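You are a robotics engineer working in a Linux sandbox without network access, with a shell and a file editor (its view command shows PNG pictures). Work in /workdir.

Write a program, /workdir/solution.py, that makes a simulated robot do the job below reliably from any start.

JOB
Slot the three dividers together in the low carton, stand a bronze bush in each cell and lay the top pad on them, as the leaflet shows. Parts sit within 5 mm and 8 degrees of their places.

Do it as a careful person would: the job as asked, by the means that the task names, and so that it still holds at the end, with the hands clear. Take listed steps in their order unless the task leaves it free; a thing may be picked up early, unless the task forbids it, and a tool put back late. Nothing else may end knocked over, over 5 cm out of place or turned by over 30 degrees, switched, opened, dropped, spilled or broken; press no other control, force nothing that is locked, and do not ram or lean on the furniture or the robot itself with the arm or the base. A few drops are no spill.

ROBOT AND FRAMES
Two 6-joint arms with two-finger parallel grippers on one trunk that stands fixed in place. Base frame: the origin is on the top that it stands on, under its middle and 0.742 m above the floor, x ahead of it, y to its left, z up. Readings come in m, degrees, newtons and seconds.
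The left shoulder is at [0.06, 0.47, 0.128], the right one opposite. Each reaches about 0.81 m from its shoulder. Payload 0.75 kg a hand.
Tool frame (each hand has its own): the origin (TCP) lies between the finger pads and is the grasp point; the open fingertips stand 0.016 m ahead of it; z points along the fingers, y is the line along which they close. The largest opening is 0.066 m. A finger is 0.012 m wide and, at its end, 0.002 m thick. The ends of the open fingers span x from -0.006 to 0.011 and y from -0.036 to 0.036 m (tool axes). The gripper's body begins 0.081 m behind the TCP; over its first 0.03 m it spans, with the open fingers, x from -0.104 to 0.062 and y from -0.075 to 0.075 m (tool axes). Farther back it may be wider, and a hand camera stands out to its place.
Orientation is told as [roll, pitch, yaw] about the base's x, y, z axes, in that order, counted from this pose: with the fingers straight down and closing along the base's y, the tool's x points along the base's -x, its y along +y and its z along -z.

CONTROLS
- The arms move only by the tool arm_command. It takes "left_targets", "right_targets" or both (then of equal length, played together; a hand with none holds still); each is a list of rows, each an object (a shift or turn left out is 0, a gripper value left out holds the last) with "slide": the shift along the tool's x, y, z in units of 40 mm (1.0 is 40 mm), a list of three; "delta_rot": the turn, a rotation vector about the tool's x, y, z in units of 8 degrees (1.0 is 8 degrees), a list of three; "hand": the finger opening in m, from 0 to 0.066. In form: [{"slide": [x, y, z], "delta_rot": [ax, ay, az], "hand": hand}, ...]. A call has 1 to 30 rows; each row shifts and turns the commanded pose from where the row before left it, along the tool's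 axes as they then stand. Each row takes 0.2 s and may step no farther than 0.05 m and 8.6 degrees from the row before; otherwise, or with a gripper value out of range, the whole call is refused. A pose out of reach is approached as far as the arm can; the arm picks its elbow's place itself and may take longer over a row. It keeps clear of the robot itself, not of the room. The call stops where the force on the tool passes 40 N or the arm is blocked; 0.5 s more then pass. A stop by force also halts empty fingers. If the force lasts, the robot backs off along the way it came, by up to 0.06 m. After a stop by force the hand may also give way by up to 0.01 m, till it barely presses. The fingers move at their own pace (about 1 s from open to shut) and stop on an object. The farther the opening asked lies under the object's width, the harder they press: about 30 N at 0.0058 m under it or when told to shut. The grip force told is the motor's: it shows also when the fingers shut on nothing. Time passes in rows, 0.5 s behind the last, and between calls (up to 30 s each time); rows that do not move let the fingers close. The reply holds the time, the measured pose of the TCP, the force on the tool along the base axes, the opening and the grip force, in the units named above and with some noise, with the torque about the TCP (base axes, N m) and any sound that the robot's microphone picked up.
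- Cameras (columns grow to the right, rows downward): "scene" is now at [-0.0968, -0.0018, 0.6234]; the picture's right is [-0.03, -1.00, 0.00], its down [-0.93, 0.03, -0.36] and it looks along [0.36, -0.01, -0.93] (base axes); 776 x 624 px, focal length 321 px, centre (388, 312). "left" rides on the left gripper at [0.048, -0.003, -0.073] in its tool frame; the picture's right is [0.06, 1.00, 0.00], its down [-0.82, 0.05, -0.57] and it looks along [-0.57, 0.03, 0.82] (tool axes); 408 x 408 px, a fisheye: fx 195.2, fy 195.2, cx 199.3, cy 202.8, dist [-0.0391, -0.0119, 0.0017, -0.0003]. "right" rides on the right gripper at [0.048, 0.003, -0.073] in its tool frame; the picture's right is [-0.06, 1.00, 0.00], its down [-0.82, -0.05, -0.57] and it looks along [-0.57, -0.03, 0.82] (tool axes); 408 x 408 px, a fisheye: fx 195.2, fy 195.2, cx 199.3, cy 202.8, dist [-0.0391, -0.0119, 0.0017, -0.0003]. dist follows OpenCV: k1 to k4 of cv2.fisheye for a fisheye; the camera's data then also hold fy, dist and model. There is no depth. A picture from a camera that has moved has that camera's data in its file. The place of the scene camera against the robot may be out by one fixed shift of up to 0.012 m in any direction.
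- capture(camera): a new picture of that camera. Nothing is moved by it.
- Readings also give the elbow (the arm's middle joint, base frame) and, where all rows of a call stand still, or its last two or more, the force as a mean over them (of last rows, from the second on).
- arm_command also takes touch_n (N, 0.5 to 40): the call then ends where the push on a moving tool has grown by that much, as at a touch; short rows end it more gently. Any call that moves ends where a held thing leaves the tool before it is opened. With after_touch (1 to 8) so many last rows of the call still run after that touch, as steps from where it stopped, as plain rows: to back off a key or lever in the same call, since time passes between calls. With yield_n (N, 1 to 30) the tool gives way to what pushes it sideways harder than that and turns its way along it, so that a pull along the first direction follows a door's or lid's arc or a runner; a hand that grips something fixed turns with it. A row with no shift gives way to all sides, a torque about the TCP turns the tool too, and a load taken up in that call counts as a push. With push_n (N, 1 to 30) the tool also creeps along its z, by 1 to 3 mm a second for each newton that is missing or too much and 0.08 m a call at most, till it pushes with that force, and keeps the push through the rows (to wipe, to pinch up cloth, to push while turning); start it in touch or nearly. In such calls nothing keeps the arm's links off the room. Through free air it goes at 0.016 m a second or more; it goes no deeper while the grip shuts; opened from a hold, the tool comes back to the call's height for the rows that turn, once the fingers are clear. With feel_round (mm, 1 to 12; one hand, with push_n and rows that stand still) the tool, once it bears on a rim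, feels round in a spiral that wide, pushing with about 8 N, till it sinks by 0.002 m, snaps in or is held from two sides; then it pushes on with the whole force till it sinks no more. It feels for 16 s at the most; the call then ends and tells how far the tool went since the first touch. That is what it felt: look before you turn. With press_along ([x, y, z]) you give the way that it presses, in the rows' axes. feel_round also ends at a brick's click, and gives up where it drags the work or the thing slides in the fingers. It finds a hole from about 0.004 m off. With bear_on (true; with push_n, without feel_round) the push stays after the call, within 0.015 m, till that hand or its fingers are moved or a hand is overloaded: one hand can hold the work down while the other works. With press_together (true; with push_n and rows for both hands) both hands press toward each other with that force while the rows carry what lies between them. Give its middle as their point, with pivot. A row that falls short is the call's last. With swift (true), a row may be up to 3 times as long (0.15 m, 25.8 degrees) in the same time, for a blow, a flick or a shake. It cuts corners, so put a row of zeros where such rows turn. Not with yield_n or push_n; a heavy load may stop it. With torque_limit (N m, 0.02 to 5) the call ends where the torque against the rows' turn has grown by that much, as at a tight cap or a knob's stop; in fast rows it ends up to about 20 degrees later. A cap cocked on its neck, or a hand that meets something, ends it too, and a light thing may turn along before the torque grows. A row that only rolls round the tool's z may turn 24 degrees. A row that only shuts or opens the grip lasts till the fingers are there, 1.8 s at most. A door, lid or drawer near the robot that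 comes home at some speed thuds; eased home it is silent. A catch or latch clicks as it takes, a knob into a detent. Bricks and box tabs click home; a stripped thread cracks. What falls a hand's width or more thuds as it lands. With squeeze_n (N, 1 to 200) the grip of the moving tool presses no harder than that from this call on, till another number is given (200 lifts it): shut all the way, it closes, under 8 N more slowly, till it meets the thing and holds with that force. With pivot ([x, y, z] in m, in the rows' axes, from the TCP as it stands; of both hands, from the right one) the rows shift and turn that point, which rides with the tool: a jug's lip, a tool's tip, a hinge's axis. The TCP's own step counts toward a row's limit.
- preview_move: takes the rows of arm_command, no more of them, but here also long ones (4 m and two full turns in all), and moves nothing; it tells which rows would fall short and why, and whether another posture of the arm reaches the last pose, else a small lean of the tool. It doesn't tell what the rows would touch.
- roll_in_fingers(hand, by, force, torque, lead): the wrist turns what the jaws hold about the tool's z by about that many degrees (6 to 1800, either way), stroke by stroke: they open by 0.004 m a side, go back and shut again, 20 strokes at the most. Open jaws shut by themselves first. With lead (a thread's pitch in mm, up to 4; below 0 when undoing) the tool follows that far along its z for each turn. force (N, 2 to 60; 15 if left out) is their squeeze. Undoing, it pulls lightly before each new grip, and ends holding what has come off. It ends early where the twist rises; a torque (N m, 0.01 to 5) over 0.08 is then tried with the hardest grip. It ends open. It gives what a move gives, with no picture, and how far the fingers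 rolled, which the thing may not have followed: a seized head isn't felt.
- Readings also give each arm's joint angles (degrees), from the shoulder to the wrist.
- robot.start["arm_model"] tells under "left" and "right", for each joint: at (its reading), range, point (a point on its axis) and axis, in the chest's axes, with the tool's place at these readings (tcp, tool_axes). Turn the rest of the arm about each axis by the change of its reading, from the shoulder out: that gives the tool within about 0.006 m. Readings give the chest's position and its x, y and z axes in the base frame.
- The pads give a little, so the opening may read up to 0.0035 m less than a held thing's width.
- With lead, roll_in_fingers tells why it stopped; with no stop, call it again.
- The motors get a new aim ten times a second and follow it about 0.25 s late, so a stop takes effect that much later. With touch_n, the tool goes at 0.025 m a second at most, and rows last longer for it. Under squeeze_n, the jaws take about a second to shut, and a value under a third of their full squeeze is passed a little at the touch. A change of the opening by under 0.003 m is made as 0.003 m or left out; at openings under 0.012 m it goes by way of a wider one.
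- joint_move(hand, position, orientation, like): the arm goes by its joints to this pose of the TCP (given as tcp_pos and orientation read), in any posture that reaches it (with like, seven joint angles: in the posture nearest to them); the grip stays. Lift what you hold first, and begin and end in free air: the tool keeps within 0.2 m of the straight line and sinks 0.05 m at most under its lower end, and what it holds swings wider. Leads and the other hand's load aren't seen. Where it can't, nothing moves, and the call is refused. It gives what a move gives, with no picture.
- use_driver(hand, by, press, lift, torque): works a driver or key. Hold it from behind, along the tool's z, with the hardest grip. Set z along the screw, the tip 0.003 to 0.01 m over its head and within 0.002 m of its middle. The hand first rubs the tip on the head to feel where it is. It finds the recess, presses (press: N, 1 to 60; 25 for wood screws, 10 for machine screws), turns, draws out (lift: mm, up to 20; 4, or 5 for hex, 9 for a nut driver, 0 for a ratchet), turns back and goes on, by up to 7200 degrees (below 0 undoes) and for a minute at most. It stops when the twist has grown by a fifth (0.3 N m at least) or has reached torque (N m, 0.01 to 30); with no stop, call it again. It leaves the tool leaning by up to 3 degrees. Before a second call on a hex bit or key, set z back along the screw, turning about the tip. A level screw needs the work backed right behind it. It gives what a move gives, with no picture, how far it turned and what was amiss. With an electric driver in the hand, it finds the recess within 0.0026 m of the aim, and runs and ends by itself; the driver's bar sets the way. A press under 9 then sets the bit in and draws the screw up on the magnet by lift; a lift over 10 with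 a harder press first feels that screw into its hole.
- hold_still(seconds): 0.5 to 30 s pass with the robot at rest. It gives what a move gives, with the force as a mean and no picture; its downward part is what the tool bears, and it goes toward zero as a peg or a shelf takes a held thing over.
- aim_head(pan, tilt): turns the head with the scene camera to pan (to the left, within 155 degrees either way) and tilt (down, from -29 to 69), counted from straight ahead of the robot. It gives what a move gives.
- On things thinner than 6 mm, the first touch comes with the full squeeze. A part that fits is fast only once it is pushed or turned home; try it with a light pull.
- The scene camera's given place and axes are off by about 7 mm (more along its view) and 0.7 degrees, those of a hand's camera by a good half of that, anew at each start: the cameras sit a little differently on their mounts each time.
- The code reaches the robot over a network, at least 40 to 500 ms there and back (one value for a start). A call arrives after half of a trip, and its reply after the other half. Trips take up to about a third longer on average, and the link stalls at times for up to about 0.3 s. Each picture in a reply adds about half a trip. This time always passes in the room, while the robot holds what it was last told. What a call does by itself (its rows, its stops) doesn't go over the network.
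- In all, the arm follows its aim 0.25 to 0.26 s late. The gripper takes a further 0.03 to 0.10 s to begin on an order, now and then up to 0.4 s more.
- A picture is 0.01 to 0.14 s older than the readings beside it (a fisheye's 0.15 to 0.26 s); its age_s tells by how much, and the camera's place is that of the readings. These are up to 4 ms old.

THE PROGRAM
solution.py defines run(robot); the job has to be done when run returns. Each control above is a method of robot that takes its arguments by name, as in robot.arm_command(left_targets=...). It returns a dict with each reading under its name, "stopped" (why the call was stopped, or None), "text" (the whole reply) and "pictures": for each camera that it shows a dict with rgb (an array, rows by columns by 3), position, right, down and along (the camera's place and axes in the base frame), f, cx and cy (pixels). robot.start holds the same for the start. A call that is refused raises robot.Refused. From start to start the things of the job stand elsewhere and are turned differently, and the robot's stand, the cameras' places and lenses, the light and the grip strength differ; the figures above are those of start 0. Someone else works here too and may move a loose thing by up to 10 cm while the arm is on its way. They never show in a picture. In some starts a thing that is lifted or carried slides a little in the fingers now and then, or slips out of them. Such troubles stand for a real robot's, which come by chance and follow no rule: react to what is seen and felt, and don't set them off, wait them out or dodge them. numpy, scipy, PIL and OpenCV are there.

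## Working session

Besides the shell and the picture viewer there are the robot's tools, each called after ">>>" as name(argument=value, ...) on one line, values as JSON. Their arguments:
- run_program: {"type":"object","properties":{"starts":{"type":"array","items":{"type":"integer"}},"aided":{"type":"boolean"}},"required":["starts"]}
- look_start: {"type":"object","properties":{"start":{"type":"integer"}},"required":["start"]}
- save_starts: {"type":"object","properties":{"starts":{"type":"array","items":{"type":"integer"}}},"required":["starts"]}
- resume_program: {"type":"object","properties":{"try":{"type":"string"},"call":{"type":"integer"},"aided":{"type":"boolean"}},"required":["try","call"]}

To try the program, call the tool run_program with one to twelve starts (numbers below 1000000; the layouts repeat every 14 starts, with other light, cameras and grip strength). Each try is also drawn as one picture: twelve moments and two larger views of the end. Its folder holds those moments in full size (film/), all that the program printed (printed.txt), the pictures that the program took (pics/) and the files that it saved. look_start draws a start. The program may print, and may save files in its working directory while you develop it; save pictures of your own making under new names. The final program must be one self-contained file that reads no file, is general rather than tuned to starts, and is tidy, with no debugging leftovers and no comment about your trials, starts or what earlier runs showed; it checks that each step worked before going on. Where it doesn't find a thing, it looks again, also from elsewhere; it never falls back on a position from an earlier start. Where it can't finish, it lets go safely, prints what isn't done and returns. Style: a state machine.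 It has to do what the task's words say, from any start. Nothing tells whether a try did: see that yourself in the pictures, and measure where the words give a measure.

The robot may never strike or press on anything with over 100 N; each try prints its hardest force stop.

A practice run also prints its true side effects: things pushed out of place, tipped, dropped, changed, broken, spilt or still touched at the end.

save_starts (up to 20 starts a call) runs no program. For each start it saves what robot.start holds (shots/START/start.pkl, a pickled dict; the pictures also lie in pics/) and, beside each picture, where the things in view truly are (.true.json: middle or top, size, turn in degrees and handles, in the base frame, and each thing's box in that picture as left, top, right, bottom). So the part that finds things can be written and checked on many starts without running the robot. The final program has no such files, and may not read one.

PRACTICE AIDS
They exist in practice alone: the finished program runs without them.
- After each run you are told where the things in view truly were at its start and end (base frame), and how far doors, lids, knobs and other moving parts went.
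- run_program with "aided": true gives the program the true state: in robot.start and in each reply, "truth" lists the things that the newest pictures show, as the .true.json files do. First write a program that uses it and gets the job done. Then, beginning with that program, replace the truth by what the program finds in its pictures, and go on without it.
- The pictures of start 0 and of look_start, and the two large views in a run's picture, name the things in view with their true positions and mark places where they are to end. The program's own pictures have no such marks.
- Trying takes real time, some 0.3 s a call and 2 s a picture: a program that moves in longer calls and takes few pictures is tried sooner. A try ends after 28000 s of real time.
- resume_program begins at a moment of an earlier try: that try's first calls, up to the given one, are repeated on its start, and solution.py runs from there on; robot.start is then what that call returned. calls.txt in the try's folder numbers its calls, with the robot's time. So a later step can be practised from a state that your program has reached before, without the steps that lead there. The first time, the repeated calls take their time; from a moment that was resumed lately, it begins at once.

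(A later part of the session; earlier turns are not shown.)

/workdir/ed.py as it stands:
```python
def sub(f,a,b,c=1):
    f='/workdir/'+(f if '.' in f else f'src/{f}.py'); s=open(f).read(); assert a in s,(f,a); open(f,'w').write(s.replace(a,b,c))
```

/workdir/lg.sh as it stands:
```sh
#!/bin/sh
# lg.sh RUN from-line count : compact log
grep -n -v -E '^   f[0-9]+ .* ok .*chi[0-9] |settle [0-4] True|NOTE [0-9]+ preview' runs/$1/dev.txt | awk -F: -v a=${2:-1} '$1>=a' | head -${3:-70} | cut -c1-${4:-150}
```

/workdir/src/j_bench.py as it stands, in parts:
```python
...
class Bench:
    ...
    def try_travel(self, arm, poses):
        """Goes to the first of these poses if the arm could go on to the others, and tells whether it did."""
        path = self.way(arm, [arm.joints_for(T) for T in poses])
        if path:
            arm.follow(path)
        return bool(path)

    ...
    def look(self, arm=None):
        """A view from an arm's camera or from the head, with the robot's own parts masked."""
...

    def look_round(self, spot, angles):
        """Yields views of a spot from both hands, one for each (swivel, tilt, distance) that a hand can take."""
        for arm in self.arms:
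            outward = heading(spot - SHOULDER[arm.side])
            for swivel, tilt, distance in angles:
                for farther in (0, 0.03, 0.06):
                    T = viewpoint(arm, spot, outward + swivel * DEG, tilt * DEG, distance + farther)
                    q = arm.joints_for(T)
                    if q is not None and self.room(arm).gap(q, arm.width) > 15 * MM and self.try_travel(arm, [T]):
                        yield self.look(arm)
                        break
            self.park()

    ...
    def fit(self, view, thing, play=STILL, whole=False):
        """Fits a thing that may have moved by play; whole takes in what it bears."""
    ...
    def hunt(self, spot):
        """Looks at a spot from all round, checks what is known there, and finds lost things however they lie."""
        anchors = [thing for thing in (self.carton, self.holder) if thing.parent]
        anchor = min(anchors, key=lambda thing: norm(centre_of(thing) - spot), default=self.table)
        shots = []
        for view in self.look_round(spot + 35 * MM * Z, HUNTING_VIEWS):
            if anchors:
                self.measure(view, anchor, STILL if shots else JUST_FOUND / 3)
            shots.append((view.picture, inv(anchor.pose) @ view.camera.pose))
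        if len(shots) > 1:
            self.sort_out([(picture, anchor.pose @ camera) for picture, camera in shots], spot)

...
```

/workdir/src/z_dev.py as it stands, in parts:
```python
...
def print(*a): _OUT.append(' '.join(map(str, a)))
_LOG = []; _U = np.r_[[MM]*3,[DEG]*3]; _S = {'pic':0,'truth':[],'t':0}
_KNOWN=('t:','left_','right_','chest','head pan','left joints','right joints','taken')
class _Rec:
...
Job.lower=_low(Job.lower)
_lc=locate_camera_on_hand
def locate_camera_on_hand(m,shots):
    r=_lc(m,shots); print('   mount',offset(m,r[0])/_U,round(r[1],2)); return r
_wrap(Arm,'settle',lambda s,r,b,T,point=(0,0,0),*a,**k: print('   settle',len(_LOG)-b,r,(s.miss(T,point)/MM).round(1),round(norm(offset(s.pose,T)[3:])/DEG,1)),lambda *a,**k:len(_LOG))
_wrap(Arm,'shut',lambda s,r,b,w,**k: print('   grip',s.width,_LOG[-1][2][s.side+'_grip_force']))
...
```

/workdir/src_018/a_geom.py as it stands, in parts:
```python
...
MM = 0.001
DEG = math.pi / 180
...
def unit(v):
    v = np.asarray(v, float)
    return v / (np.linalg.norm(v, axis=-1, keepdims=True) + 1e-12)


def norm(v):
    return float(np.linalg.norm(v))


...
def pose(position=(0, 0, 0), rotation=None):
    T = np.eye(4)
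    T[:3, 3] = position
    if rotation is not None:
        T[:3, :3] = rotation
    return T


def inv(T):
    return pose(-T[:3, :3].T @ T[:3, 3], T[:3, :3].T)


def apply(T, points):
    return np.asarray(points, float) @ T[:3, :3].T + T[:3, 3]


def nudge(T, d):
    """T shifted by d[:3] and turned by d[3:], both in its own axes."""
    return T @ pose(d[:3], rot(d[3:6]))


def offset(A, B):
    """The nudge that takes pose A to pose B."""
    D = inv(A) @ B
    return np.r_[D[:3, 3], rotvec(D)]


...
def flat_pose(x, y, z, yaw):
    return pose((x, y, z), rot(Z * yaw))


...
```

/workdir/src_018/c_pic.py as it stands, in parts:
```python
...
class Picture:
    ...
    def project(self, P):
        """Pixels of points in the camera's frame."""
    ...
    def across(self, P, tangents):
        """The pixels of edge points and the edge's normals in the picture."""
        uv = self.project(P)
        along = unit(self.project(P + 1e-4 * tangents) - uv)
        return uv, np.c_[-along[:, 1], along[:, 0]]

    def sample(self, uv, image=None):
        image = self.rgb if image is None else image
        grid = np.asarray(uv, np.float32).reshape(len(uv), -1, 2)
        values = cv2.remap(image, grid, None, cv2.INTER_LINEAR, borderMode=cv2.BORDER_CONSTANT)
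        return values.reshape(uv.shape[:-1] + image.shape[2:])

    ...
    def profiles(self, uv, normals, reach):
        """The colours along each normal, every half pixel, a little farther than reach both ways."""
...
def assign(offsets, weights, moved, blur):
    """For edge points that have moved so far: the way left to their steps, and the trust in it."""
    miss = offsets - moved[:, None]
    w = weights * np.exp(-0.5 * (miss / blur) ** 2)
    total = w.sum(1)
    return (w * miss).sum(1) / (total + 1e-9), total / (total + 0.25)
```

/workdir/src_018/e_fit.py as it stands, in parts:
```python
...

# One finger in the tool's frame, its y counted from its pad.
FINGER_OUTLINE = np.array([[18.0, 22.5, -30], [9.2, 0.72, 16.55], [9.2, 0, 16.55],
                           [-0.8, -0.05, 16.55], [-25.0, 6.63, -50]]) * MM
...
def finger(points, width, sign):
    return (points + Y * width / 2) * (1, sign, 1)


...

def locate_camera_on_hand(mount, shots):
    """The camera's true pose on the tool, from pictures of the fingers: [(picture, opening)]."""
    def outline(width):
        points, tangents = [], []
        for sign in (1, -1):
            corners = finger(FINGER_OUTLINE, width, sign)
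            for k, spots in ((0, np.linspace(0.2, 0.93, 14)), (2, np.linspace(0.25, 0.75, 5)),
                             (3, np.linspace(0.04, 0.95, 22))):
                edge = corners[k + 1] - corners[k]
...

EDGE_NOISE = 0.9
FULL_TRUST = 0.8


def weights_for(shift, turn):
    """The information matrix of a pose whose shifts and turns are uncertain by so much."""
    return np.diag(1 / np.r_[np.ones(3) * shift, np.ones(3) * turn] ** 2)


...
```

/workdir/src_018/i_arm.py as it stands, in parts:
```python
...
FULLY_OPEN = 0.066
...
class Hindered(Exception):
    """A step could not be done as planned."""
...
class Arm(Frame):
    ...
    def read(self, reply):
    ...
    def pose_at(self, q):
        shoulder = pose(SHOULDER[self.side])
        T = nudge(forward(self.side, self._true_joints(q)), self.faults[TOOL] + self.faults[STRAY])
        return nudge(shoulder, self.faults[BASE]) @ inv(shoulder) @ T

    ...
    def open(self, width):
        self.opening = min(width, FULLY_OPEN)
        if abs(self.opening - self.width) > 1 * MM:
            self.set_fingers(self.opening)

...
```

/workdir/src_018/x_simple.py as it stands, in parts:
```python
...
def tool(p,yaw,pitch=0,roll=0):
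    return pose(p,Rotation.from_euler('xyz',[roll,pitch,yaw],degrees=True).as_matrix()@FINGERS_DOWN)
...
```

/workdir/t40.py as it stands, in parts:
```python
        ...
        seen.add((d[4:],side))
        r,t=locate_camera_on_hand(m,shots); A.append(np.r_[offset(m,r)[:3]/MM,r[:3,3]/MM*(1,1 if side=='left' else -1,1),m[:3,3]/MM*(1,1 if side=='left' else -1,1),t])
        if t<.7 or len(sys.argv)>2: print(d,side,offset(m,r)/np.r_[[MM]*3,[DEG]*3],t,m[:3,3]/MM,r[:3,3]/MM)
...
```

View /workdir/v/m.png

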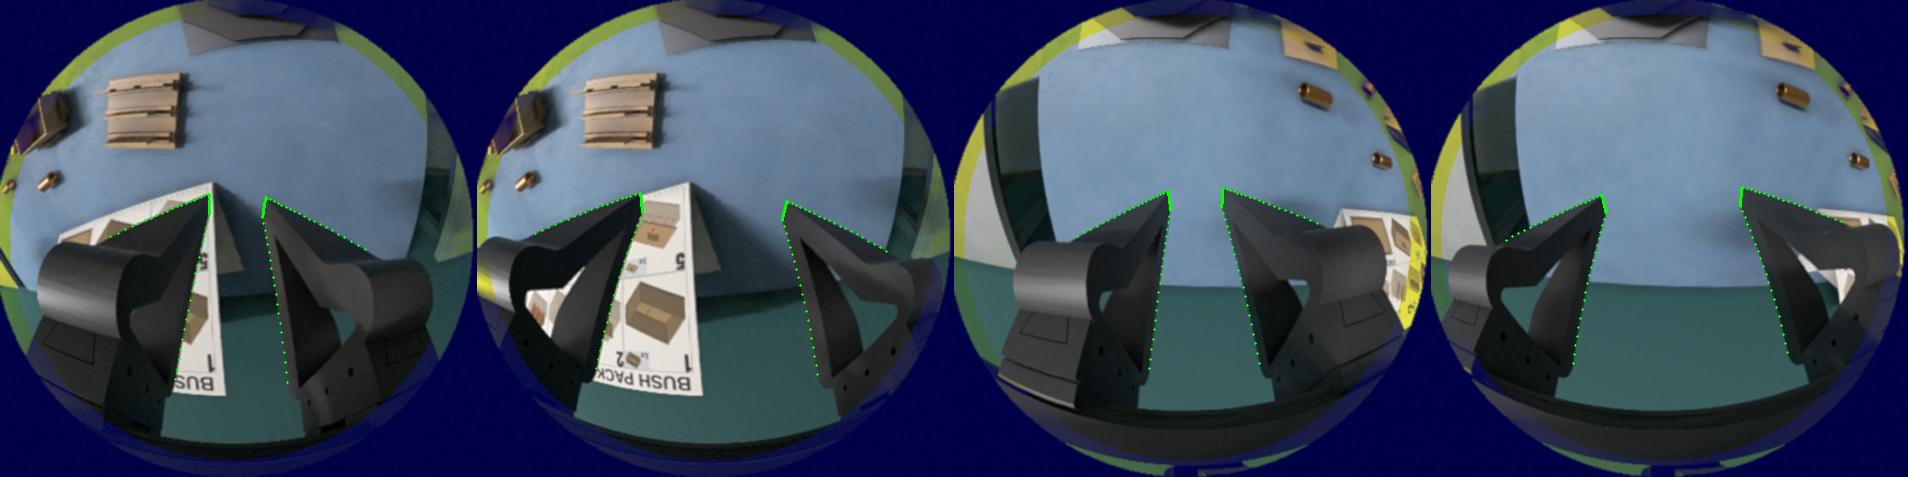

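```bash
cd /workdir && cat > e_.py <<'EOF'
from ed import sub
import re
s=open('src/e_fit.py').read()
a=s.index('def locate_camera_on_hand'); b=s.index('EDGE_NOISE = 0.9')
new='''def finger_edges(mount, width):
    """Points and tangents on the fingers' outlines, in the frame of a camera that has the pose mount on the tool."""
    points, tangents = [], []
    for sign in (1, -1):
        corners = finger(FINGER_OUTLINE, width, sign)
        for k, spots in ((0, np.linspace(0.2, 0.93, 14)), (2, np.linspace(0.25, 0.75, 5)),
                         (3, np.linspace(0.04, 0.95, 22))):
            edge = corners[k + 1] - corners[k]
            points.append(corners[k] + spots[:, None] * edge)
            tangents.append(np.tile(unit(edge) * sign, (len(spots), 1)))
    return apply(inv(mount), np.vstack(points)), np.vstack(tangents) @ mount[:3, :3]


def likely_mounts(mount, shots, count):
    """Yields distinct poses of a camera about mount that suit its pictures of the fingers: [(picture, opening)]."""
    shifts = 1.2 * MM * np.array(list(itertools.product(range(-10, 11), range(-10, 11), range(-15, 16))))
    score = 0
    for picture, width in shots:
        points, tangents = finger_edges(mount, width)
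        normals = picture.across(points, tangents)[1]
        uv = picture.project(points[None] - shifts[:, None])
        grey = np.log(picture.rgb.mean(-1) + 5)
        for k in (1.5, 3):
            step = picture.sample(uv + k * normals, grey) - picture.sample(uv - k * normals, grey)
            score = score + np.clip(step, -0.4, 0.4).sum(1)
    for _ in range(count):
        best = shifts[np.argmax(score)]
        score[np.linalg.norm((shifts - best) * (1, 1, 0.5), axis=1) < 3 * MM] = -math.inf
        yield mount @ pose(best)


def fit_mount(guess, shots):
    """How well the fingers' edges show in the shots, and the camera's pose on the tool that fits them."""
    mount, prior = guess, weights_for(4 * MM, 0.2 * DEG)
    for reach, blur in ((6, 2.5), (4, 1.5), (3, 0.8), (3, 0.6)):
        H, g, trusts = prior.copy(), prior @ offset(mount, guess), []
        for picture, width in shots:
            points, tangents = finger_edges(mount, width)
            uv, normals = picture.across(points, tangents)
            seen = picture.profiles(uv, normals, reach)
            dark, light = seen.behind.mean(-1), seen.ahead.mean(-1)
            steps = seen.steps(seen.change.sum(-1), np.clip(5 * (light - dark) / (light + dark + 10), 0, 1) ** 2)
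            miss, trust = assign(*steps, np.zeros(len(uv)), blur)
            slope = picture.slope(points, normals)
            J = -np.c_[slope, np.cross(points, slope)] / EDGE_NOISE
            H, g = H + (J.T * trust) @ J, g + (J.T * trust) @ miss / EDGE_NOISE
            trusts.append(trust.mean() / FULL_TRUST)
        mount = nudge(mount, np.linalg.solve(H, g))
    return min(trusts), mount


'''
s=s[:a]+new+s[b:]
s=s.replace('''EDGE_NOISE = 0.9
FULL_TRUST = 0.8


''','').replace('''# One finger in the tool's frame''','''EDGE_NOISE = 0.9
FULL_TRUST = 0.8

# One finger in the tool's frame''')
open('src/e_fit.py','w').write(s)
sub('l_job','''            shots = []
            for width in (25 * MM, FULLY_OPEN):
                arm.open(width)
                shots.append((bench.look(arm).picture, arm.width))
            arm.camera.local, trust = locate_camera_on_hand(arm.camera.local, shots)
''','''            bench.locate_camera(arm)
''')
sub('j_bench','''    def look_round(self''','''    def locate_camera(self, arm):
        """Finds how a camera sits on its hand by the fingers that it sees; if need be, against other backgrounds."""
        fits = [(0, arm.camera.local)]
        for roll in (0, 80, -80, 150):
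            if fits[0][0] < 0.88 and self.try_travel(arm, [arm.pose_at(arm.home) @ flat_pose(0, 0, 0, roll * DEG)]):
                shots = []
                for width in (25 * MM, FULLY_OPEN):
                    arm.open(width)
                    shots.append((self.look(arm).picture, arm.width))
                fits += [fit_mount(mount, shots) for mount in likely_mounts(arm.camera.local, shots, 6)]
                fits.sort(key=lambda fit: -fit[0])
        if fits[0][0] < 0.65:
            raise Hindered(f"the {arm.side} camera does not show its fingers")
        arm.camera.local = fits[0][1]

    def look_round(self''')
sub('z_dev','''_lc=locate_camera_on_hand
def locate_camera_on_hand(m,shots):
    r=_lc(m,shots); print('   mount',offset(m,r[0])/_U,round(r[1],2)); return r
''','''_lc=fit_mount
def fit_mount(m,shots):
    r=_lc(m,shots)
    if r[0]>.5: print('   mount',r[1][:3,3]/MM,round(r[0],2))
    return r
''')
EOF
python3 e_.py; sed -i 's/r,t=locate_camera_on_hand(m,shots)/t,r=max((fit_mount(x,shots) for x in likely_mounts(m,shots,6)),key=lambda f:f[0])/; s/if t<.7 /if t<.92 /' t40.py; time python3 t40.py '0[12]*'; cat src/f_clear.py src/b_kin.py
```

```text
011_start104 right [-3.01 -2.87  4.47  0.04 -0.21 -0.39] 0.9191028345852328 [ 48.24   1.83 -72.02] [ 48.2   -1.18 -66.71]
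011_start108 left [ 2.82 -4.02 -1.53  0.03  0.17  0.05] 0.9144349655012414 [ 47.55  -2.29 -72.07] [ 51.87   0.27 -71.  ]
012_start123 right [ 2.3  -0.53  1.16  0.11 -0.03 -0.29] 0.9076433494759876 [ 48.53   1.88 -71.95] [ 48.15   4.16 -70.71]
021_start164 left [-1.49 -1.01 -3.1  -0.07  0.1  -0.06] 0.7467136658555825 [ 47.9   -2.56 -71.82] [ 50.42  -4.2  -73.78]
134
[  0.74   0.26  -0.93  48.29  -2.57 -72.82  48.    -2.11 -71.9    0.98]
[2.31 2.62 4.84 3.49 2.33 4.15 0.4  0.29 0.29 0.03]
[ -5.56  -6.27 -11.83  38.22  -9.09 -81.26  47.22  -2.7  -72.53   0.75]
[  7.07   6.72  13.38  55.98   3.49 -62.09  48.89  -1.45 -70.77   1.  ]

# --------------------------------------------------------------------------
# Clearance between an arm (as balls) and its surroundings (as boxes)
# --------------------------------------------------------------------------


def balls(start, end, count):
    """Balls (x, y, z, radius) along a line that is given in millimetres."""
    return np.linspace(start, end, count) * MM


FINGER_BALLS = np.vstack([balls((7.5, 1, 15, 1.7), (12, 8, -10, 6), 6), balls((1, 1, 15, 1.7), (-5, 8, -10, 6), 6),
                          balls((9, 13, -22, 9), (8, 20, -68, 16), 4), balls((-6, 13, -22, 9), (-14, 20, -68, 16), 4)])
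HAND_BALLS = np.vstack([balls((14, -58, -97, 18), (14, 58, -97, 18), 7), balls((-14, -58, -97, 18), (-14, 58, -97, 18), 7),
                        balls((49, 0, -75, 16), (35, 0, -98, 15), 3), balls((-42, 0, -115, 24), (-82, 0, -112, 30), 3),
                        balls((0, 0, -130, 36), (0, 0, -200, 36), 4)])
ROBOT_BOXES = ([(block(100, 42, -20, 70), flat_pose(0, 0, 0, k * math.pi / 4)) for k in range(4)]
               + [(block(60, 66, 0, 620), pose(0.05 * Z, rot(-Y * lean * DEG))) for lean in (20, 32)]
               + [(block(140, 96, -20, 75, x=-115), pose(SHOULDER[side] * (1, 1, 0))) for side in SIDES])
ARM_BASES = np.array([(*SHOULDER[side][:2], 0.035, 0.103) for side in SIDES])
RAISED = np.array([0, -21, 107, 0, 94, 0]) * DEG
DRAWN_IN = np.array([0, -50, 125, 0, 85, 0]) * DEG
REARED = np.array([0, -10, 75, 0, 94, 0]) * DEG
JOINT_PACE = np.array([4, 4, 5, 6, 6, 7]) * DEG


def carried(T, spheres):
    return np.c_[apply(T, spheres[:, :3]), spheres[:, 3]]


def finger_balls(width):
    return np.vstack([np.c_[finger(FINGER_BALLS[:, :3], width, sign), FINGER_BALLS[:, 3]] for sign in (-1, 1)])


def hand_balls(width, margin=0):
    return np.r_[finger_balls(width), HAND_BALLS + (0, 0, 0, margin)]


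def link_balls(side, q):
    """Eight balls along the upper arm and eight along the forearm."""
    shoulder, elbow, wrist = chain(side, q)[1][1:4]
    return np.r_[np.linspace(np.r_[shoulder, 0.055], np.r_[elbow, 0.04], 8),
                 np.linspace(np.r_[elbow, 0.05], np.r_[wrist, 0.028], 8)]


def box_gaps(spheres, corners, poses):
    """The gap between each ball and the nearest of the boxes."""
    local = (spheres[None, :, :3] - poses[:, None, :3, 3]) @ poses[:, :3, :3]
    beyond = np.maximum(corners[:, None, 0] - local, local - corners[:, None, 1])
    distance = np.linalg.norm(np.maximum(beyond, 0), axis=-1) + np.minimum(beyond.max(-1), 0)
    return (distance - spheres[:, 3]).min(0)


def ball_gap(a, b):
    return (np.linalg.norm(a[:, None, :3] - b[:, :3], axis=-1) - a[:, None, 3] - b[:, 3]).min()


class Room:
    """What one arm has to keep clear of: boxes [(corners, pose)], the other arm, and itself."""

    def __init__(self, arm, boxes, other_arm, load):
        self.arm, self.other_arm, self.load = arm, other_arm, load
        self.corners, self.poses = (np.array(column) for column in zip(*boxes))

    def space(self, spheres):
        return box_gaps(spheres, self.corners, self.poses).min()

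    def gap(self, q, width, loaded=False):
        """The least gap at these joint angles; all but the fingers count as larger than they are."""
        T, links = self.arm.pose_at(q), link_balls(self.arm.side, q)
        body, fingers = carried(T, HAND_BALLS), carried(T, finger_balls(width))
        moving = np.r_[fingers, np.r_[body, links[3:]] + (0, 0, 0, 5 * MM)]
        if loaded:
            moving = np.r_[moving, carried(T, self.load)]
        hand = carried(forward(self.arm.side, q) @ inv(T), np.r_[fingers, body])
        return min(self.space(moving), ball_gap(moving, self.other_arm) - 0.02,
                   ball_gap(hand, ARM_BASES), ball_gap(hand[:-4], links[:-1]))

    def routes(self, start, goal, width):
        """Free ways from start to goal, as lists of joint angles, the least arched first."""
        least = min(15 * MM, self.gap(start, width, True) - 3 * MM, self.gap(goal, width, True) - 3 * MM)
        arches = ((0.1, 3), (0.25, 3), (0.5, 3), (0.5, 8), (0.8, 4), (1, 12))
        for (arch, steepness), toward in [((0, 1), RAISED), *itertools.product(arches, (RAISED, DRAWN_IN, REARED))]:
            t = np.linspace(0, 1, 200)[:, None]
            line = start + t * (goal - start)
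            line += arch * np.minimum(1, steepness * np.minimum(t, 1 - t)) * (toward - line) * (0, 1, 1, 0, 1, 0)
            way = np.r_[0, np.cumsum(np.abs(np.diff(line, axis=0) / JOINT_PACE).max(1))]
            stops = np.interp(eased(math.ceil(1.4 * way[-1]) + 1) * way[-1], way, np.arange(len(way)))
            path = list(line[np.rint(stops).astype(int)])
            if all(self.gap(q, width, True) >= least for q in path):
                yield path


def eased(count):
    """Fractions of a way that start and end gently."""
    return (1 - np.cos(np.arange(1, count + 1) * math.pi / count)) / 2

# --------------------------------------------------------------------------
# Arm kinematics: waist, shoulder, elbow, forearm roll, wrist bend, wrist roll
# --------------------------------------------------------------------------

SIDES = ("left", "right")
SHOULDER = {"left": np.array([0.06, 0.47, 0.1281]), "right": np.array([0.06, -0.47, 0.1281])}
JOINT_SIGN = {"left": np.array([-1, 1, 1, -1, 1, -1]), "right": np.ones(6)}
UPPER_ARM = np.array([0.05955, 0.0, 0.3])
FOREARM = 0.3
HAND_LENGTH = 0.1997
STRETCH = 0.601
JOINT_LOW = np.array([-173, -102, 2, -173, 8, -173]) * DEG
JOINT_HIGH = np.array([173, 69, 177, 173, 125, 173]) * DEG
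FLANGE_TO_TOOL = np.array([[0.0, 0, 1], [0, 1, 0], [-1, 0, 0]])


def chain(side, q):
    """The tool's pose, and a point and the axis of each joint."""
    waist = rot(Z * q[0])
    elbow = SHOULDER[side] + waist @ rot(Y * q[1]) @ UPPER_ARM
    forearm = waist @ rot(Y * (q[1] + q[2] - math.pi / 2))
    wrist = elbow + forearm[:, 0] * FOREARM
    rolled = forearm @ rot(X * q[3])
    R = rolled @ rot(Y * q[4]) @ rot(X * q[5]) @ FLANGE_TO_TOOL
    points = np.array([SHOULDER[side], SHOULDER[side], elbow, wrist, wrist, wrist])
    axes = np.array([Z, waist[:, 1], waist[:, 1], forearm[:, 0], rolled[:, 1], R[:, 2]])
    return pose(wrist + R[:, 2] * HAND_LENGTH, R), points, axes


def forward(side, q):
    return chain(side, q)[0]


def jacobian(side, q):
    """The tool's shift and turn, in its own axes, for a turn of each joint."""
    T, points, axes = chain(side, q)
    R = T[:3, :3]
    return np.r_[(np.cross(axes, T[:3, 3] - points) @ R).T, (axes @ R).T]


def weight_torques(side, q):
    """The torque that the arm's own weight puts on each joint."""
    T, points, axes = chain(side, q)
    torques = np.zeros(6)
    for centre, mass, joints in ((0.35 * points[1] + 0.65 * points[2], 0.8, 2),
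                                 ((points[2] + points[3]) / 2, 0.75, 3), (apply(T, (-0.012, 0, -0.11)), 0.8, 6)):
        torques[:joints] += (np.cross(centre - points[:joints], -9.8 * mass * Z) * axes[:joints]).sum(1)
    return torques


def posture(side, T):
    """The joint angles for the tool pose T, or None.  At full stretch the tool may lean a little."""
    for _ in range(40):
        w = T[:3, 3] - T[:3, 2] * HAND_LENGTH - SHOULDER[side]
        if not STRETCH < norm(w) < STRETCH + 0.03:
            break
        T = pose(T[:3, 3], rot(unit(np.cross(T[:3, 2], w)) * 0.2 * DEG) @ T[:3, :3])
    reach, upper = norm(w), norm(UPPER_ARM)
    if not 0.05 < reach <= STRETCH:
        return None
    spread = math.acos((upper ** 2 + reach ** 2 - FOREARM ** 2) / (2 * upper * reach))
    bend = math.acos((reach ** 2 - upper ** 2 - FOREARM ** 2) / (2 * upper * FOREARM))
    crank = math.atan2(UPPER_ARM[0], UPPER_ARM[2])
    arm = [heading(w), math.acos(w[2] / reach) - spread - crank, bend + crank]
    forearm = rot(Z * arm[0]) @ rot(Y * (arm[1] + arm[2] - math.pi / 2))
    M = forearm.T @ T[:3, :3] @ FLANGE_TO_TOOL.T
    q = np.array(arm + [math.atan2(M[1, 0], -M[2, 0]), math.acos(np.clip(M[0, 0], -1, 1)),
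                        math.atan2(M[0, 1], M[0, 2])])
    return q if joint_room(q) > 0 else None


def joint_room(q):
    """How far the nearest joint is from the end of its range."""
    return min(np.min(q - JOINT_LOW), np.min(JOINT_HIGH - q))
real	0m38.846s
user	0m39.178s
sys	0m2.098s
```

```bash
cd /workdir && grep -n -E '^\[|Setback|hold|NOTE [0-9]+ arm|grip' runs/021_start164/dev.txt | tail -62 | head -40 | cut -c1-330
```

```text
771:   NOTE 972 arm_command stops so far: 10, the hardest at 48 N
773:   NOTE 973 arm_command stops so far: 10, the hardest at 48 N
775:   NOTE 975 arm_command stops so far: 10, the hardest at 48 N
776:   NOTE 976 arm_command stops so far: 10, the hardest at 48 N
777:   NOTE 977 arm_command stops so far: 10, the hardest at 48 N
778:   NOTE 978 arm_command stops so far: 10, the hardest at 48 N
780:   NOTE 979 arm_command stops so far: 11, the hardest at 48 N / stopped in row 3 (left hand): the force on the tool passed its limit at 46 N (the readings are from after the stop); the commanded pose is now the measured one
781:Setback: the left arm did not get there: stopped in row 3 (left hand): the force on the tool passed its limit at 46 N (the readings are from after the stop); the commanded pose is now the measured one.
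782:[1396s c979] recover
783:   NOTE 980 hold_still stops so far: 11, the hardest at 48 N
784:   NOTE 981 arm_command stops so far: 11, the hardest at 48 N
785:   NOTE 982 arm_command stops so far: 11, the hardest at 48 N
786:   NOTE 983 arm_command stops so far: 11, the hardest at 48 N
788:[1404s c984] survey
789:   NOTE 986 arm_command stops so far: 11, the hardest at 48 N
790:   NOTE 987 arm_command stops so far: 11, the hardest at 48 N
791:   NOTE 988 arm_command stops so far: 11, the hardest at 48 N
792:[1414s c989] choose
793:   NOTE 991 arm_command stops so far: 11, the hardest at 48 N
794:   hold MAKESHIFT [-27.   0.  24.] points [ 0. -1. -0.] closes [ 0.  0. -1.] opening 0.06 from table
795:[1421s c991] pick left short divider [164. 233.  10.] [-75.   0. 121.   6.  65. -98.] 0.066
797:   NOTE 993 arm_command stops so far: 11, the hardest at 48 N
799:   NOTE 995 arm_command stops so far: 11, the hardest at 48 N
800:   NOTE 996 arm_command stops so far: 11, the hardest at 48 N
802:   NOTE 997 arm_command stops so far: 11, the hardest at 48 N
804:   NOTE 999 arm_command stops so far: 11, the hardest at 48 N
805:   NOTE 1000 arm_command stops so far: 11, the hardest at 48 N
806:   NOTE 1001 arm_command stops so far: 11, the hardest at 48 N
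807:   NOTE 1002 arm_command stops so far: 11, the hardest at 48 N
808:   NOTE 1003 arm_command stops so far: 11, the hardest at 48 N
809:   NOTE 1004 arm_command stops so far: 11, the hardest at 48 N
810:   NOTE 1005 arm_command stops so far: 11, the hardest at 48 N
812:   NOTE 1006 arm_command stops so far: 11, the hardest at 48 N
813:   NOTE 1007 arm_command stops so far: 12, the hardest at 48 N / stopped in row 2 (left hand): the force on the tool passed its limit at 44 N (the readings are from after the stop); the commanded pose is now the measured one
814:Setback: the left arm did not get there: stopped in row 2 (left hand): the force on the tool passed its limit at 44 N (the readings are from after the stop); the commanded pose is now the measured one.
815:[1434s c1007] recover
816:   NOTE 1008 hold_still stops so far: 12, the hardest at 48 N
817:   NOTE 1009 arm_command stops so far: 12, the hardest at 48 N
818:   NOTE 1010 arm_command stops so far: 12, the hardest at 48 N
819:   NOTE 1011 arm_command stops so far: 12, the hardest at 48 N
```

```bash
cd /workdir && for s in 161 162 165; do echo == $s; grep -n -E 'Setback|INJECT|MAKESH|\] hunt' runs/021_start$s/dev.txt | cut -c1-140; done
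```

```text
== 161
360:   INJECT drop of bush in lay_aside [106. 103.  84.]
362:Setback: injected slip.
394:   INJECT drop of bush in carry [123.  16. 103.]
396:Setback: injected slip.
400:[951s c550] hunt
422:Setback: the fingers missed the bush.
426:[1051s c592] hunt
448:Setback: the fingers missed the bush.
452:[1151s c635] hunt
== 162
247:Setback: the bush is not in its place.
291:Setback: the fingers missed the bush.
295:[633s c386] hunt
339:   INJECT drop of bush in carry [156. -53. 103.]
341:Setback: injected slip.
345:[921s c495] hunt
689:   INJECT drop of bush in lay_aside [115. 200.  86.]
691:Setback: injected slip.
910:   INJECT drop of top pad in carry [-90. 243.  71.]
912:Setback: injected slip.
== 165
416:   INJECT drop of bush in carry [200. -74.  97.]
418:Setback: injected slip.
422:[1061s c581] hunt
454:Setback: the fingers missed the short divider.
457:Setback: the right arm did not get there: stopped in row 1 (right hand): the force on the tool passed its limit at 49 N (the readings ar
468:[1272s c663] hunt
493:   hold MAKESHIFT [ 0. 12. 29.] points [ 0.  0. -1.] closes [0. 1. 0.] opening 0.0095 from carton
546:Setback: the bush is not in its place.
554:   hold MAKESHIFT [ 0. 12. 29.] points [ 0.  0. -1.] closes [0. 1. 0.] opening 0.0095 from carton
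622:Setback: the fingers missed the bush.
632:[1509s c772] hunt
654:   hold MAKESHIFT [ 0. 12. 29.] points [ 0.  0. -1.] closes [0. 1. 0.] opening 0.0095 from carton
697:[1648s c832] hunt
715:   hold MAKESHIFT [-38.   0.  41.] points [ 0.  0. -1.] closes [0. 1. 0.] opening 0.02 from carton
760:   hold MAKESHIFT [ 0. 12. 29.] points [ 0.  0. -1.] closes [0. 1. 0.] opening 0.0095 from carton
811:   hold MAKESHIFT [ 0. 12. 29.] points [ 0.  0. -1.] closes [0. 1. 0.] opening 0.0095 from carton
864:   hold MAKESHIFT [ 0. 12. 29.] points [ 0.  0. -1.] closes [0. 1. 0.] opening 0.0095 from carton
907:   hold MAKESHIFT [ 0. 12. 29.] points [ 0.  0. -1.] closes [0. 1. 0.] opening 0.0095 from carton
1481:   INJECT drop of bush in insert [101. -47.  81.]
1485:Setback: injected slip.
1497:[2673s c1369] hunt
```

```bash
cd /workdir && sed -i "s/'right joints','taken')/'right joints','taken','stops so far')/" src/z_dev.py; sed -i "s/NOTE \[0-9\]+ preview/NOTE [0-9]+ preview|stops so far: [0-9]+, the hardest at [0-9]+ N\$/" lg.sh; ./lg.sh 021_start161 392 50 260; echo; ./lg.sh 021_start162 222 55 260
```

```text
393:   inhand top [  4.  -12.1   9.4] axis [-0.7 -1. ] w 0.0048
394:   INJECT drop of bush in carry [123.  16. 103.]
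395:   grip 0.0 25.7
396:Setback: injected slip.
397:[925s c539] recover
398:[930s c542] survey
399:   LOST ['bush']
400:[951s c550] hunt
401:   spot [121.  16.  -1.] ['bush']
408:   TRULY long [104 -30  26]t0 short[101 -12  26]t1 short[107 -49  26]t1 bronz[115   8  27]t180 bronz[130 -68  27]t0 bronz[125 -29  27]t0 low c[104 -31  28]t0
409:   findings bush 161 [119  15  30]t0 | bush 80 [119  15  30]t0 |
410:[1004s c573] choose
411:   hold usual [ 0. 12. 27.] points [ 0.  0. -1.] closes [0. 1. 0.] opening 0.017 from carton
412:[1018s c575] pick right bush [119.  15.  30.] [ 85.  27.  70.  -3.  86. -23.] 0.066
421:   grip 0.0088 33.1
422:Setback: the fingers missed the bush.
423:[1034s c584] recover
424:[1042s c588] survey
425:   LOST ['bush']
426:[1051s c592] hunt
427:   spot [119.  15.  -1.] ['bush']
434:   TRULY long [105 -30  26]t0 short[102 -12  26]t1 short[108 -49  26]t0 bronz[115   9  27]t180 bronz[131 -67  27]t0 bronz[126 -28  27]t0 low c[105 -31  28]t0
435:   findings bush 170 [120  16  30]t0 | bush 76 [120  16  30]t0 |
436:[1103s c615] choose
437:   hold usual [ 0. 12. 27.] points [ 0.  0. -1.] closes [0. 1. 0.] opening 0.017 from carton
438:[1118s c617] pick right bush [120.  16.  30.] [85. 28. 69. -3. 86. -8.] 0.066
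447:   grip 0.0088 33.0
448:Setback: the fingers missed the bush.
449:[1135s c627] recover
450:[1143s c631] survey
451:   LOST ['bush']
452:[1151s c635] hunt
453:   spot [120.  16.  -1.] ['bush']
460:   TRULY long [104 -31  26]t0 short[103 -12  26]t0 short[104 -50  26]t0 bronz[120   9  27]t180 bronz[127 -69  27]t0 bronz[125 -29  27]t0 low c[104 -31  28]t0
461:   findings long  347 [109 -25  30]t0 | long  204 [108 -25  30]t2 | bush 171 [125  16  30]t0 | bush 85 [125  16  30]t0 |
462:   findings bush 167 [124  16  30]t0 | bush 83 [124  16  30]t0 |
463:[1203s c658] choose
464:   hold usual [ 0.  0. 14.] points [-0.7  0.  -0.7] closes [0. 1. 0.] opening 0.05 from table
465:[1238s c661] pick left bush [201. 383.  14.] [-42.   5. 124.   4.  94. 165.] 0.066
471:   grip 0.0288 32.2
472:[1255s c674] carry left bush [199. 384.  87.] [-39.   4. 124.   5.  94. 167.] 0.0288
474:[1255s c675] lay_aside
476:[1281s c686] survey
477:[1287s c690] choose
478:   hold usual [ 0. 12. 27.] points [ 0.  0. -1.] closes [0. 1. 0.] opening 0.017 from table
479:[1300s c692] pick left bush [150. 129.  24.] [-76.   3. 106.   3.  71. -33.] 0.066
485:   grip 0.0048 33.3
486:[1317s c705] carry left bush [152. 129.  96.] [-75.   4. 106.   3.  71. -33.] 0.0048
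488:   inhand top [  3.2 -12.    8.9] axis [-0.7 -0.9] w 0.0048
489:[1333s c711] enter left bush [ 91. -24. 105.] [-87.  30.  65.   2.  86. -59.] 0.0048

222:[508s c311] insert
227:   inhand top [  3.8 -12.1   9.4] axis [ 1. -1.] w 0.0053
229:   lower 51..8 -0.2 -0.9 -0.9 | 0.1 0.5 1.1 | 0.2 0.7 -0.8 | -0.2 0.1 1.0 | -0.2 0.0 0.6 | -0.2 -0.2 0.2 | -0.5 -0.7 -0.0 | -0.4 -0.2 -0.2 | -0.5 0.2 -1.1 | -0.1 1.7 -0.8
234:   inhand top [  3.9 -12.1   8.9] axis [ 1.4 -0.9] w 0.0053
235:[524s c327] release
236:[533s c331] check
238:   f145 right bush@carton NO s0.58 n22 chi4 1.9 2.0 0.4 -0.5 0.4 0.0
240:   f147 left bush@carton ok s0.89 n48 chi10 3.4 3.1 -0.1 -0.3 0.6 0.0
247:Setback: the bush is not in its place.
248:[533s c333] recover
249:[537s c335] survey
250:[550s c340] choose
251:   hold usual [-18.   0.  42.] points [ 0.  0. -1.] closes [0. 1. 0.] opening 0.02 from carton
252:[559s c342] pick left short divider [138.   3.   3.] [-84.  25.  77.   4.  79. -88.] 0.0661
261:   grip 0.0032 23.2
262:[570s c351] insert
266:   lower 2..-1 0.1 -0.4 2.8
269:[574s c356] release
270:[584s c361] check
276:   BELIEF long (0.6 -0.4 6.7 y0 t0) short(19.6 -1.1 6.1 y0 t1) short(-18.5 -0.1 6.7 y-1 t0) bush(4.5 -19.6 30.9 y0 t1)
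277:   TRUE long (0 0 30 y0 t0) short(19 1 30 y0 t0) short(-19 0 30 y0 t0) bronz(3 -19 31 y0 t180)
278:[584s c362] survey
279:[591s c365] choose
280:   hold usual [ 0. 12. 27.] points [ 0.  0. -1.] closes [0. 1. 0.] opening 0.017 from carton
281:[600s c367] pick right bush [157. -12.  27.] [79. 26. 73. -0. 81. 74.] 0.0658
290:   grip 0.0088 22.8
291:Setback: the fingers missed the bush.
292:[618s c378] recover
293:[625s c382] survey
294:   LOST ['bush']
295:[633s c386] hunt
296:   spot [ -96. -426.   -4.] ['bush']
297:   f175 right divider holder@table NO s0.00 n0 chi0 0.0 0.0 0.0 0.0 0.0 0.0
298:   f176 right divider holder@table NO s0.21 n122 chi1 1.1 -0.3 1.5 -0.0 -0.4 -0.0
299:   f177 right divider holder@table NO s0.00 n0 chi0 0.0 0.0 0.0 0.0 0.0 0.0
300:   TRULY
301:   findings bush 0 [158 -14  27]t0 | bush -35 [-123 -342   38]t40 |
302:   spot [158. -14.  -4.] ['bush']
310:   TRULY long [127 -17  24]t0 short[127   2  24]t0 short[128 -36  24]t2 bronz[147 -15  25]t180 low c[128 -16  26]t0
311:   findings short 322 [138   0  27]t1 | bush 213 [158 -17  28]t0 | short 190 [137   0  27]t1 | bush 98 [158 -17  27]t1 |
312:   findings bush 204 [158 -17  28]t0 | bush 97 [158 -17  27]t0 |
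313:[768s c431] choose
314:   hold usual [ 0.  0. 14.] points [-0.7  0.  -0.7] closes [0. 1. 0.] opening 0.05 from table
315:[806s c434] pick left bush [-86. 329.  11.] [-101.   -7.  140.  -33.   77.  143.] 0.0655
321:   grip 0.0294 23.2
322:[823s c447] carry left bush [-85. 333.  85.] [-101.   -8.  140.  -32.   77.  143.] 0.0294
324:[823s c448] lay_aside
326:[842s c458] survey
327:[854s c463] choose
328:   hold usual [ 0. 12. 27.] points [ 0.  0. -1.] closes [0. 1. 0.] opening 0.017 from table
329:[869s c466] pick left bush [ 41. 168.  21.] [-95.  -6. 119.   5.  69. -45.] 0.0661
335:   grip 0.0049 23.1
336:[886s c479] carry left bush [ 41. 167.  96.] [-95.  -7. 118.   5.  70. -50.] 0.0049
338:   inhand top [  3.9 -11.9   9.1] axis [-0.8 -1. ] w 0.0049
339:   INJECT drop of bush in carry [156. -53. 103.]
```

```bash
cd /workdir && ./lg.sh 021_start165 414 110 250 | grep -v -E 'lower|inhand|survey|choose'
```

```text
416:   INJECT drop of bush in carry [200. -74.  97.]
417:   grip 0.0 20.5
418:Setback: injected slip.
419:[1044s c573] recover
421:   LOST ['bush']
422:[1061s c581] hunt
423:   spot [ 98. -86.  -1.] ['bush']
430:   TRULY long [103 -90  25]t0 short[105 -71  25]t0 short[ 100 -109   25]t0 bronz[122 -92  26]t0 bronz[ 117 -133   26]t180 bronz[125 -56  26]t180 bronz[ 87 -83  26]t180 low c[102 -91  27]t0
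431:   findings short 200 [ 113 -105   30]t1 | short 138 [ 113 -107   30]t5 | short 83 [119 -69  30]t0 | bush 81 [101 -80  30]t1 |
432:   findings short 87 [119 -69  30]t0 | bush 82 [101 -80  30]t1 | short 60 [119 -67  30]t1 | short 38 [119 -69  30]t5 |
433:   findings bush 17 [ 98 -83  30]t1 | bush 1 [101 -80  30]t180 |
434:   spot [ 131. -249.   -1.] ['bush']
438:   f240 right divider holder@table ok s0.86 n283 chi16 -3.3 1.3 -1.7 0.2 0.6 0.1
440:   TRULY divid[ 119 -251    8]t0
441:   findings bush 9 [ 99 -81  27]t4 | bush -62 [ 103 -249   23]t91 |
443:   hold usual [-18.   0.  42.] points [ 0.  0. -1.] closes [0. 1. 0.] opening 0.02 from carton
444:[1224s c635] pick right short divider [ 113. -106.    5.] [ 84.   5. 105.   2.  73. 100.] 0.0655
452:   settle 9 False [ 1.2  3.  15.3] 2.3
453:   grip 0.0 20.5
454:Setback: the fingers missed the short divider.
455:[1251s c652] recover
456:   NOTE 654 arm_command stops so far: 1, the hardest at 49 N / stopped in row 1 (right hand): the force on the tool passed its limit at 49 N (the readings are from after the stop); the commanded pose is now the measured one
457:Setback: the right arm did not get there: stopped in row 1 (right hand): the force on the tool passed its limit at 49 N (the readings are from after the stop); the commanded pose is now the measured one.
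458:[1254s c654] recover
467:   LOST ['short divider', 'bush']
468:[1272s c663] hunt
469:   spot [ 113. -105.   -2.] ['short divider', 'bush']
485:   TRULY long [102 -88  26]t0 short[106 -69  25]t0 short[  99 -107   25]t0 bronz[119 -96  26]t0 bronz[ 117 -131   26]t180 bronz[125 -55  26]t180 bronz[ 86 -78  26]t180 low c[102 -89  27]t0
486:   findings long  291 [116 -85  29]t0 | long  169 [116 -84  29]t1 | short 124 [ 112 -104   29]t3 | bush 91 [133 -88  30]t8 |
487:   findings bush 143 [134 -92  29]t1 | short 115 [ 113 -104   29]t2 | bush 80 [100 -75  29]t1 | bush 69 [136 -88  27]t2 |
488:   findings short 106 [ 112 -104   29]t2 | bush 80 [100 -75  29]t1 | short 64 [120 -65  29]t0 | short 17 [118 -68  29]t0 |
489:   findings bush 81 [100 -75  29]t1 | short 65 [120 -65  29]t0 | short 11 [118 -68  29]t0 | short 0 [115 -68  30]t4 |
490:   findings short 62 [120 -66  29]t0 | short 0 [ 111 -104   29]t2 | short -40 [119 -68  29]t1 |
493:   hold MAKESHIFT [ 0. 12. 29.] points [ 0.  0. -1.] closes [0. 1. 0.] opening 0.0095 from carton
494:[1366s c689] pick right bush [134. -92.  29.] [ 79.   7. 100.   4.  74.  49.] 0.066
517:   settle 9 False [-0.3  0.5  3.3] 0.4
519:   grip 0.005 26.3
520:[1389s c707] insert
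535:[1397s c715] release
540:[1406s c719] check
542:   f265 right bush@carton ok s0.90 n43 chi15 -1.2 -5.7 -0.2 0.8 -0.1 -0.0
546:Setback: the bush is not in its place.
547:[1406s c720] recover
554:   hold MAKESHIFT [ 0. 12. 29.] points [ 0.  0. -1.] closes [0. 1. 0.] opening 0.0095 from carton
555:[1426s c727] pick right bush [137. -93.  29.] [ 79.   7. 100.   3.  74.  34.] 0.0658
573:   grip 0.005 25.9
574:[1441s c738] insert
588:[1448s c745] release
593:[1457s c749] check
599:   BELIEF long (0.5 -0.0 7.3 y-3 t0) short(20.0 -1.4 7.3 y-9 t0) short(-19.8 1.1 7.6 y-7 t2) bush(8.7 16.6 31.2 y0 t1) bush(36.8 -20.0 30.6 y-0 t0) bush(-1.2 -21.6 30.9 y-0 t1) bush(-40.4 -20.1 31.1 y0 t1)
600:   TRUE long (0 -1 30 y-3 t0) short(19 -2 30 y-8 t0) short(-19 1 31 y-6 t2) bronz(-1 -21 31 y-0 t0) bronz(-40 -20 31 y-0 t180) bronz(37 -20 31 y-0 t180) bronz(5 17 31 y0 t180)
605:   hold usual [ 0. 12. 27.] points [ 0.  0. -1.] closes [0. 1. 0.] opening 0.017 from carton
606:[1475s c755] pick right bush [100. -75.  29.] [84.  9. 97.  2. 74. 99.] 0.066
621:   grip 0.0089 25.8
622:Setback: the fingers missed the bush.
623:[1492s c764] recover
631:   LOST ['bush']
632:[1509s c772] hunt
633:   spot [ 99. -78.  -2.] ['bush']
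650:   TRULY long [102 -89  25]t0 short[105 -70  25]t0 short[  99 -108   25]t1 bronz[123 -93  26]t0 bronz[ 117 -131   26]t180 bronz[126 -55  26]t180 bronz[ 85 -83  26]t180 low c[102 -89  27]t0
651:   findings bush 201 [ 99 -79  29]t0 | bush 83 [ 99 -79  29]t180 |
654:   hold MAKESHIFT [ 0. 12. 29.] points [ 0.  0. -1.] closes [0. 1. 0.] opening 0.0095 from carton
655:[1592s c800] pick right bush [ 132. -128.   29.] [ 79.   1. 108.   3.  73.  34.] 0.066
672:   grip 0.005 25.9
679:[1613s c816] carry right bush [ 131. -129.  103.] [ 79.   1. 107.   4.  74.  34.] 0.005
680:[1613s c816] lay_aside
696:   LOST ['bush']
697:[1648s c832] hunt
698:   spot [ 210. -166.   -2.] ['bush']
711:   TRULY bronz[ 185 -162   21]t180
712:   findings bush 196 [ 199 -159   24]t1 | bush 99 [ 199 -159   24]t1 |
715:   hold MAKESHIFT [-38.   0.  41.] points [ 0.  0. -1.] closes [0. 1. 0.] opening 0.02 from carton
716:[1709s c854] pick right long divider [116. -85.   5.] [ 83.   2. 110.   2.  71.   3.] 0.066
731:   grip 0.0029 25.7
732:[1722s c863] insert
741:[1725s c867] release
747:[1736s c872] check
753:   BELIEF long (1.2 -0.5 6.3 y-0 t0) short(20.0 -1.2 7.6 y-8 t0) short(-19.5 0.1 7.2 y-6 t1) bush(4.7 17.7 31.3 y0 t0) bush(36.8 -20.0 30.6 y-0 t0) bush(-1.2 -21.6 30.9 y-0 t1)
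754:   TRUE long (1 -1 30 y0 t0) short(20 -1 30 y-7 t0) short(-18 -1 30 y-5 t0) bronz(-1 -21 31 y-0 t0) bronz(37 -20 31 y-0 t180) bronz(5 18 31 y0 t180)
760:   hold MAKESHIFT [ 0. 12. 29.] points [ 0.  0. -1.] closes [0. 1. 0.] opening 0.0095 from carton
761:[1757s c879] pick right bush [ 99. -79.  29.] [  85.    6.  101.    1.   75. -125.] 0.066
778:   grip 0.005 26.4
779:[1770s c889] insert
792:[1776s c895] release
```

```bash
cd /workdir && grep -n -v -E '^   f[0-9]|NOTE [0-9]+ preview|lower|inhand|settle' runs/021_start180/dev.txt | awk -F: '$1>560' | cut -c1-200 | head -70; grep 'NOTE.*preview' runs/021_start180/dev.txt | sed -E 's/[0-9.]+/N/g' | cut -c1-200 | sort | uniq -c | sort -rn | head -5
```

```text
562:[1188s c768] survey
563:[1193s c772] choose
564:   hold usual [ 0. 12. 27.] points [ 0.  0. -1.] closes [0. 1. 0.] opening 0.017 from table
565:[1205s c774] pick right bush [ 214. -120.   21.] [ 67.   4. 105.  -0.  69. -81.] 0.066
571:   grip 0.0051 26.1
572:[1221s c788] carry right bush [ 215. -120.   93.] [ 68.   4. 105.   0.  70. -74.] 0.0048
575:[1238s c794] enter right bush [104. -75. 103.] [ 84.   9.  97.  -1.  73. 130.] 0.0048
589:[1246s c804] insert
601:[1258s c819] release
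602:[1266s c823] check
613:   BELIEF long (0.1 -0.5 6.6 y-0 t0) short(-19.0 -0.5 6.5 y2 t0) short(19.3 -0.4 6.4 y2 t0) bush(38.8 -18.9 30.7 y0 t0) bush(-39.3 19.4 30.9 y0 t0) bush(-0.3 -19.9 30.7 y-0 t0) bush(-37.0 -21.4 30
614:   TRUE long (-1 0 30 y0 t0) short(-19 -1 30 y2 t0) short(19 -1 30 y2 t0) bronz(-40 19 31 y-0 t0) bronz(-1 -19 31 y0 t180) bronz(-2 22 31 y0 t180) bronz(-37 -21 31 y-0 t180) bronz(38 -18 31 y0 t0)
615:[1266s c825] survey
616:[1279s c830] choose
923:Setback: the bush cannot be taken as it lies.
924:[1279s c1136] recover
925:[1347s c1137] survey
926:   LOST ['bush']
927:[1347s c1138] hunt
928:   spot [139. 374.  -4.] ['bush']
932:   TRULY bronz[138 363   9]t90
933:   findings bush 93 [138 373  14]t89 | bush 41 [138 373  14]t90 |
934:[1381s c1152] choose
1141:   hold usual [ 0.  0. 14.] points [-0.8  0.  -0.6] closes [0. 1. 0.] opening 0.05 from table
1142:[1436s c1361] pick left bush [138. 373.  11.] [ -78.  -10.  138.   14.   83. -149.] 0.0656
1144:   NOTE 1363 arm_command left hand out of reach, approached as far as the arm can: row 3 (row 3: the arm would meet the robot's body; short by 0.003 m and 0.0 degrees)
1145:Setback: the left arm did not get there: out of reach.
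1146:[1438s c1363] recover
1147:[1444s c1367] survey
1148:[1451s c1371] choose
1419:Setback: the bush cannot be taken as it lies.
1420:[1451s c1641] recover
1421:[1511s c1642] survey
1422:   LOST ['bush']
1423:[1511s c1643] hunt
1424:   spot [139. 374.  -4.] ['bush']
1428:   TRULY bronz[138 363   9]t90
1429:   findings bush 93 [137 373  14]t89 | bush 46 [137 373  14]t89 |
1430:[1545s c1657] choose
1710:   hold MAKESHIFT [ 0.  0. 18.] points [-0.7  0.  -0.7] closes [0. 1. 0.] opening 0.04 from table
1711:[1614s c1939] pick left bush [137. 373.  14.] [ -84.    0.  135.   17.   91. -156.] 0.0656
1717:   grip 0.0288 26.5
1718:[1628s c1952] carry left bush [139. 371.  85.] [ -86.   -3.  136.   16.   90. -157.] 0.0286
1720:[1628s c1953] lay_aside
1721:   INJECT drop of bush in lay_aside [132. 118.  69.]
1722:   grip 0.0 17.7
1723:Setback: injected slip.
1724:[1639s c1957] recover
1725:[1647s c1962] survey
1726:   LOST ['bush']
1727:[1653s c1966] hunt
1728:   spot [64. 78. -4.] ['bush']
1736:   TRULY bronz[62 69  9]t90
1737:   findings bush 0 [137   3  27]t1 | bush -17 [90  4 35]t8 |
1738:   spot [133. 116.  -4.] ['bush']
1745:   TRULY bronz[62 69  9]t90
1746:   findings bush 100 [63 77 12]t90 | bush 0 [139 -36  27]t6 |
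1747:[1769s c2018] choose
1748:   hold usual [ 0.  0. 14.] points [-0.7  0.  -0.7] closes [0. 1. 0.] opening 0.05 from table
1749:[1785s c2021] pick left bush [63. 77. 11.] [-68.  10. 116. -53.  59. 108.] 0.066
1755:   grip 0.0286 25.9
1756:[1800s c2034] carry left bush [63. 79. 83.] [-68.  10. 117. -52.  59. 106.] 0.0286
1758:[1800s c2035] lay_aside
1760:[1821s c2046] survey
1761:[1827s c2050] choose
1762:   hold usual [ 0. 12. 27.] points [ 0.  0. -1.] closes [0. 1. 0.] opening 0.017 from table
1763:[1838s c2052] pick left bush [133. 116.  21.] [-78.   4. 106.  -1.  70. -53.] 0.0656
1769:   grip 0.0051 26.0
1770:[1853s c2065] carry left bush [133. 117.  93.] [-77.   4. 105.  -1.  70. -45.] 0.0051
1773:[1865s c2070] enter left bush [ 99.  -2. 102.] [-85.  28.  68.  -0.  83.  44.] 0.0051
    228    NOTE N preview_move left hand would fall short: row N, N, N, N (row N: the arm would meet the robot's body; short by N m and N degrees; no clear posture reaches the last pose from here; it does wit
    218    NOTE N preview_move left hand would fall short: row N, N, N, N, N (row N: the arm would meet the robot's body; short by N m and N degrees; no clear posture reaches the last pose from here; it does 
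    204    NOTE N preview_move left hand would fall short: row N, N, N (row N: the arm would meet the robot's body; short by N m and N degrees; no clear posture reaches the last pose from here; it does with t
    126    NOTE N preview_move left hand would fall short: row N (row N: the arm would meet the robot's body; short by N m and N degrees; no clear posture reaches the last pose from here; it does with the too
     77    NOTE N preview_move left hand would fall short: row N, N (row N: the arm would meet the robot's body; short by N m and N degrees; no clear posture reaches the last pose from here; it does with the 
```

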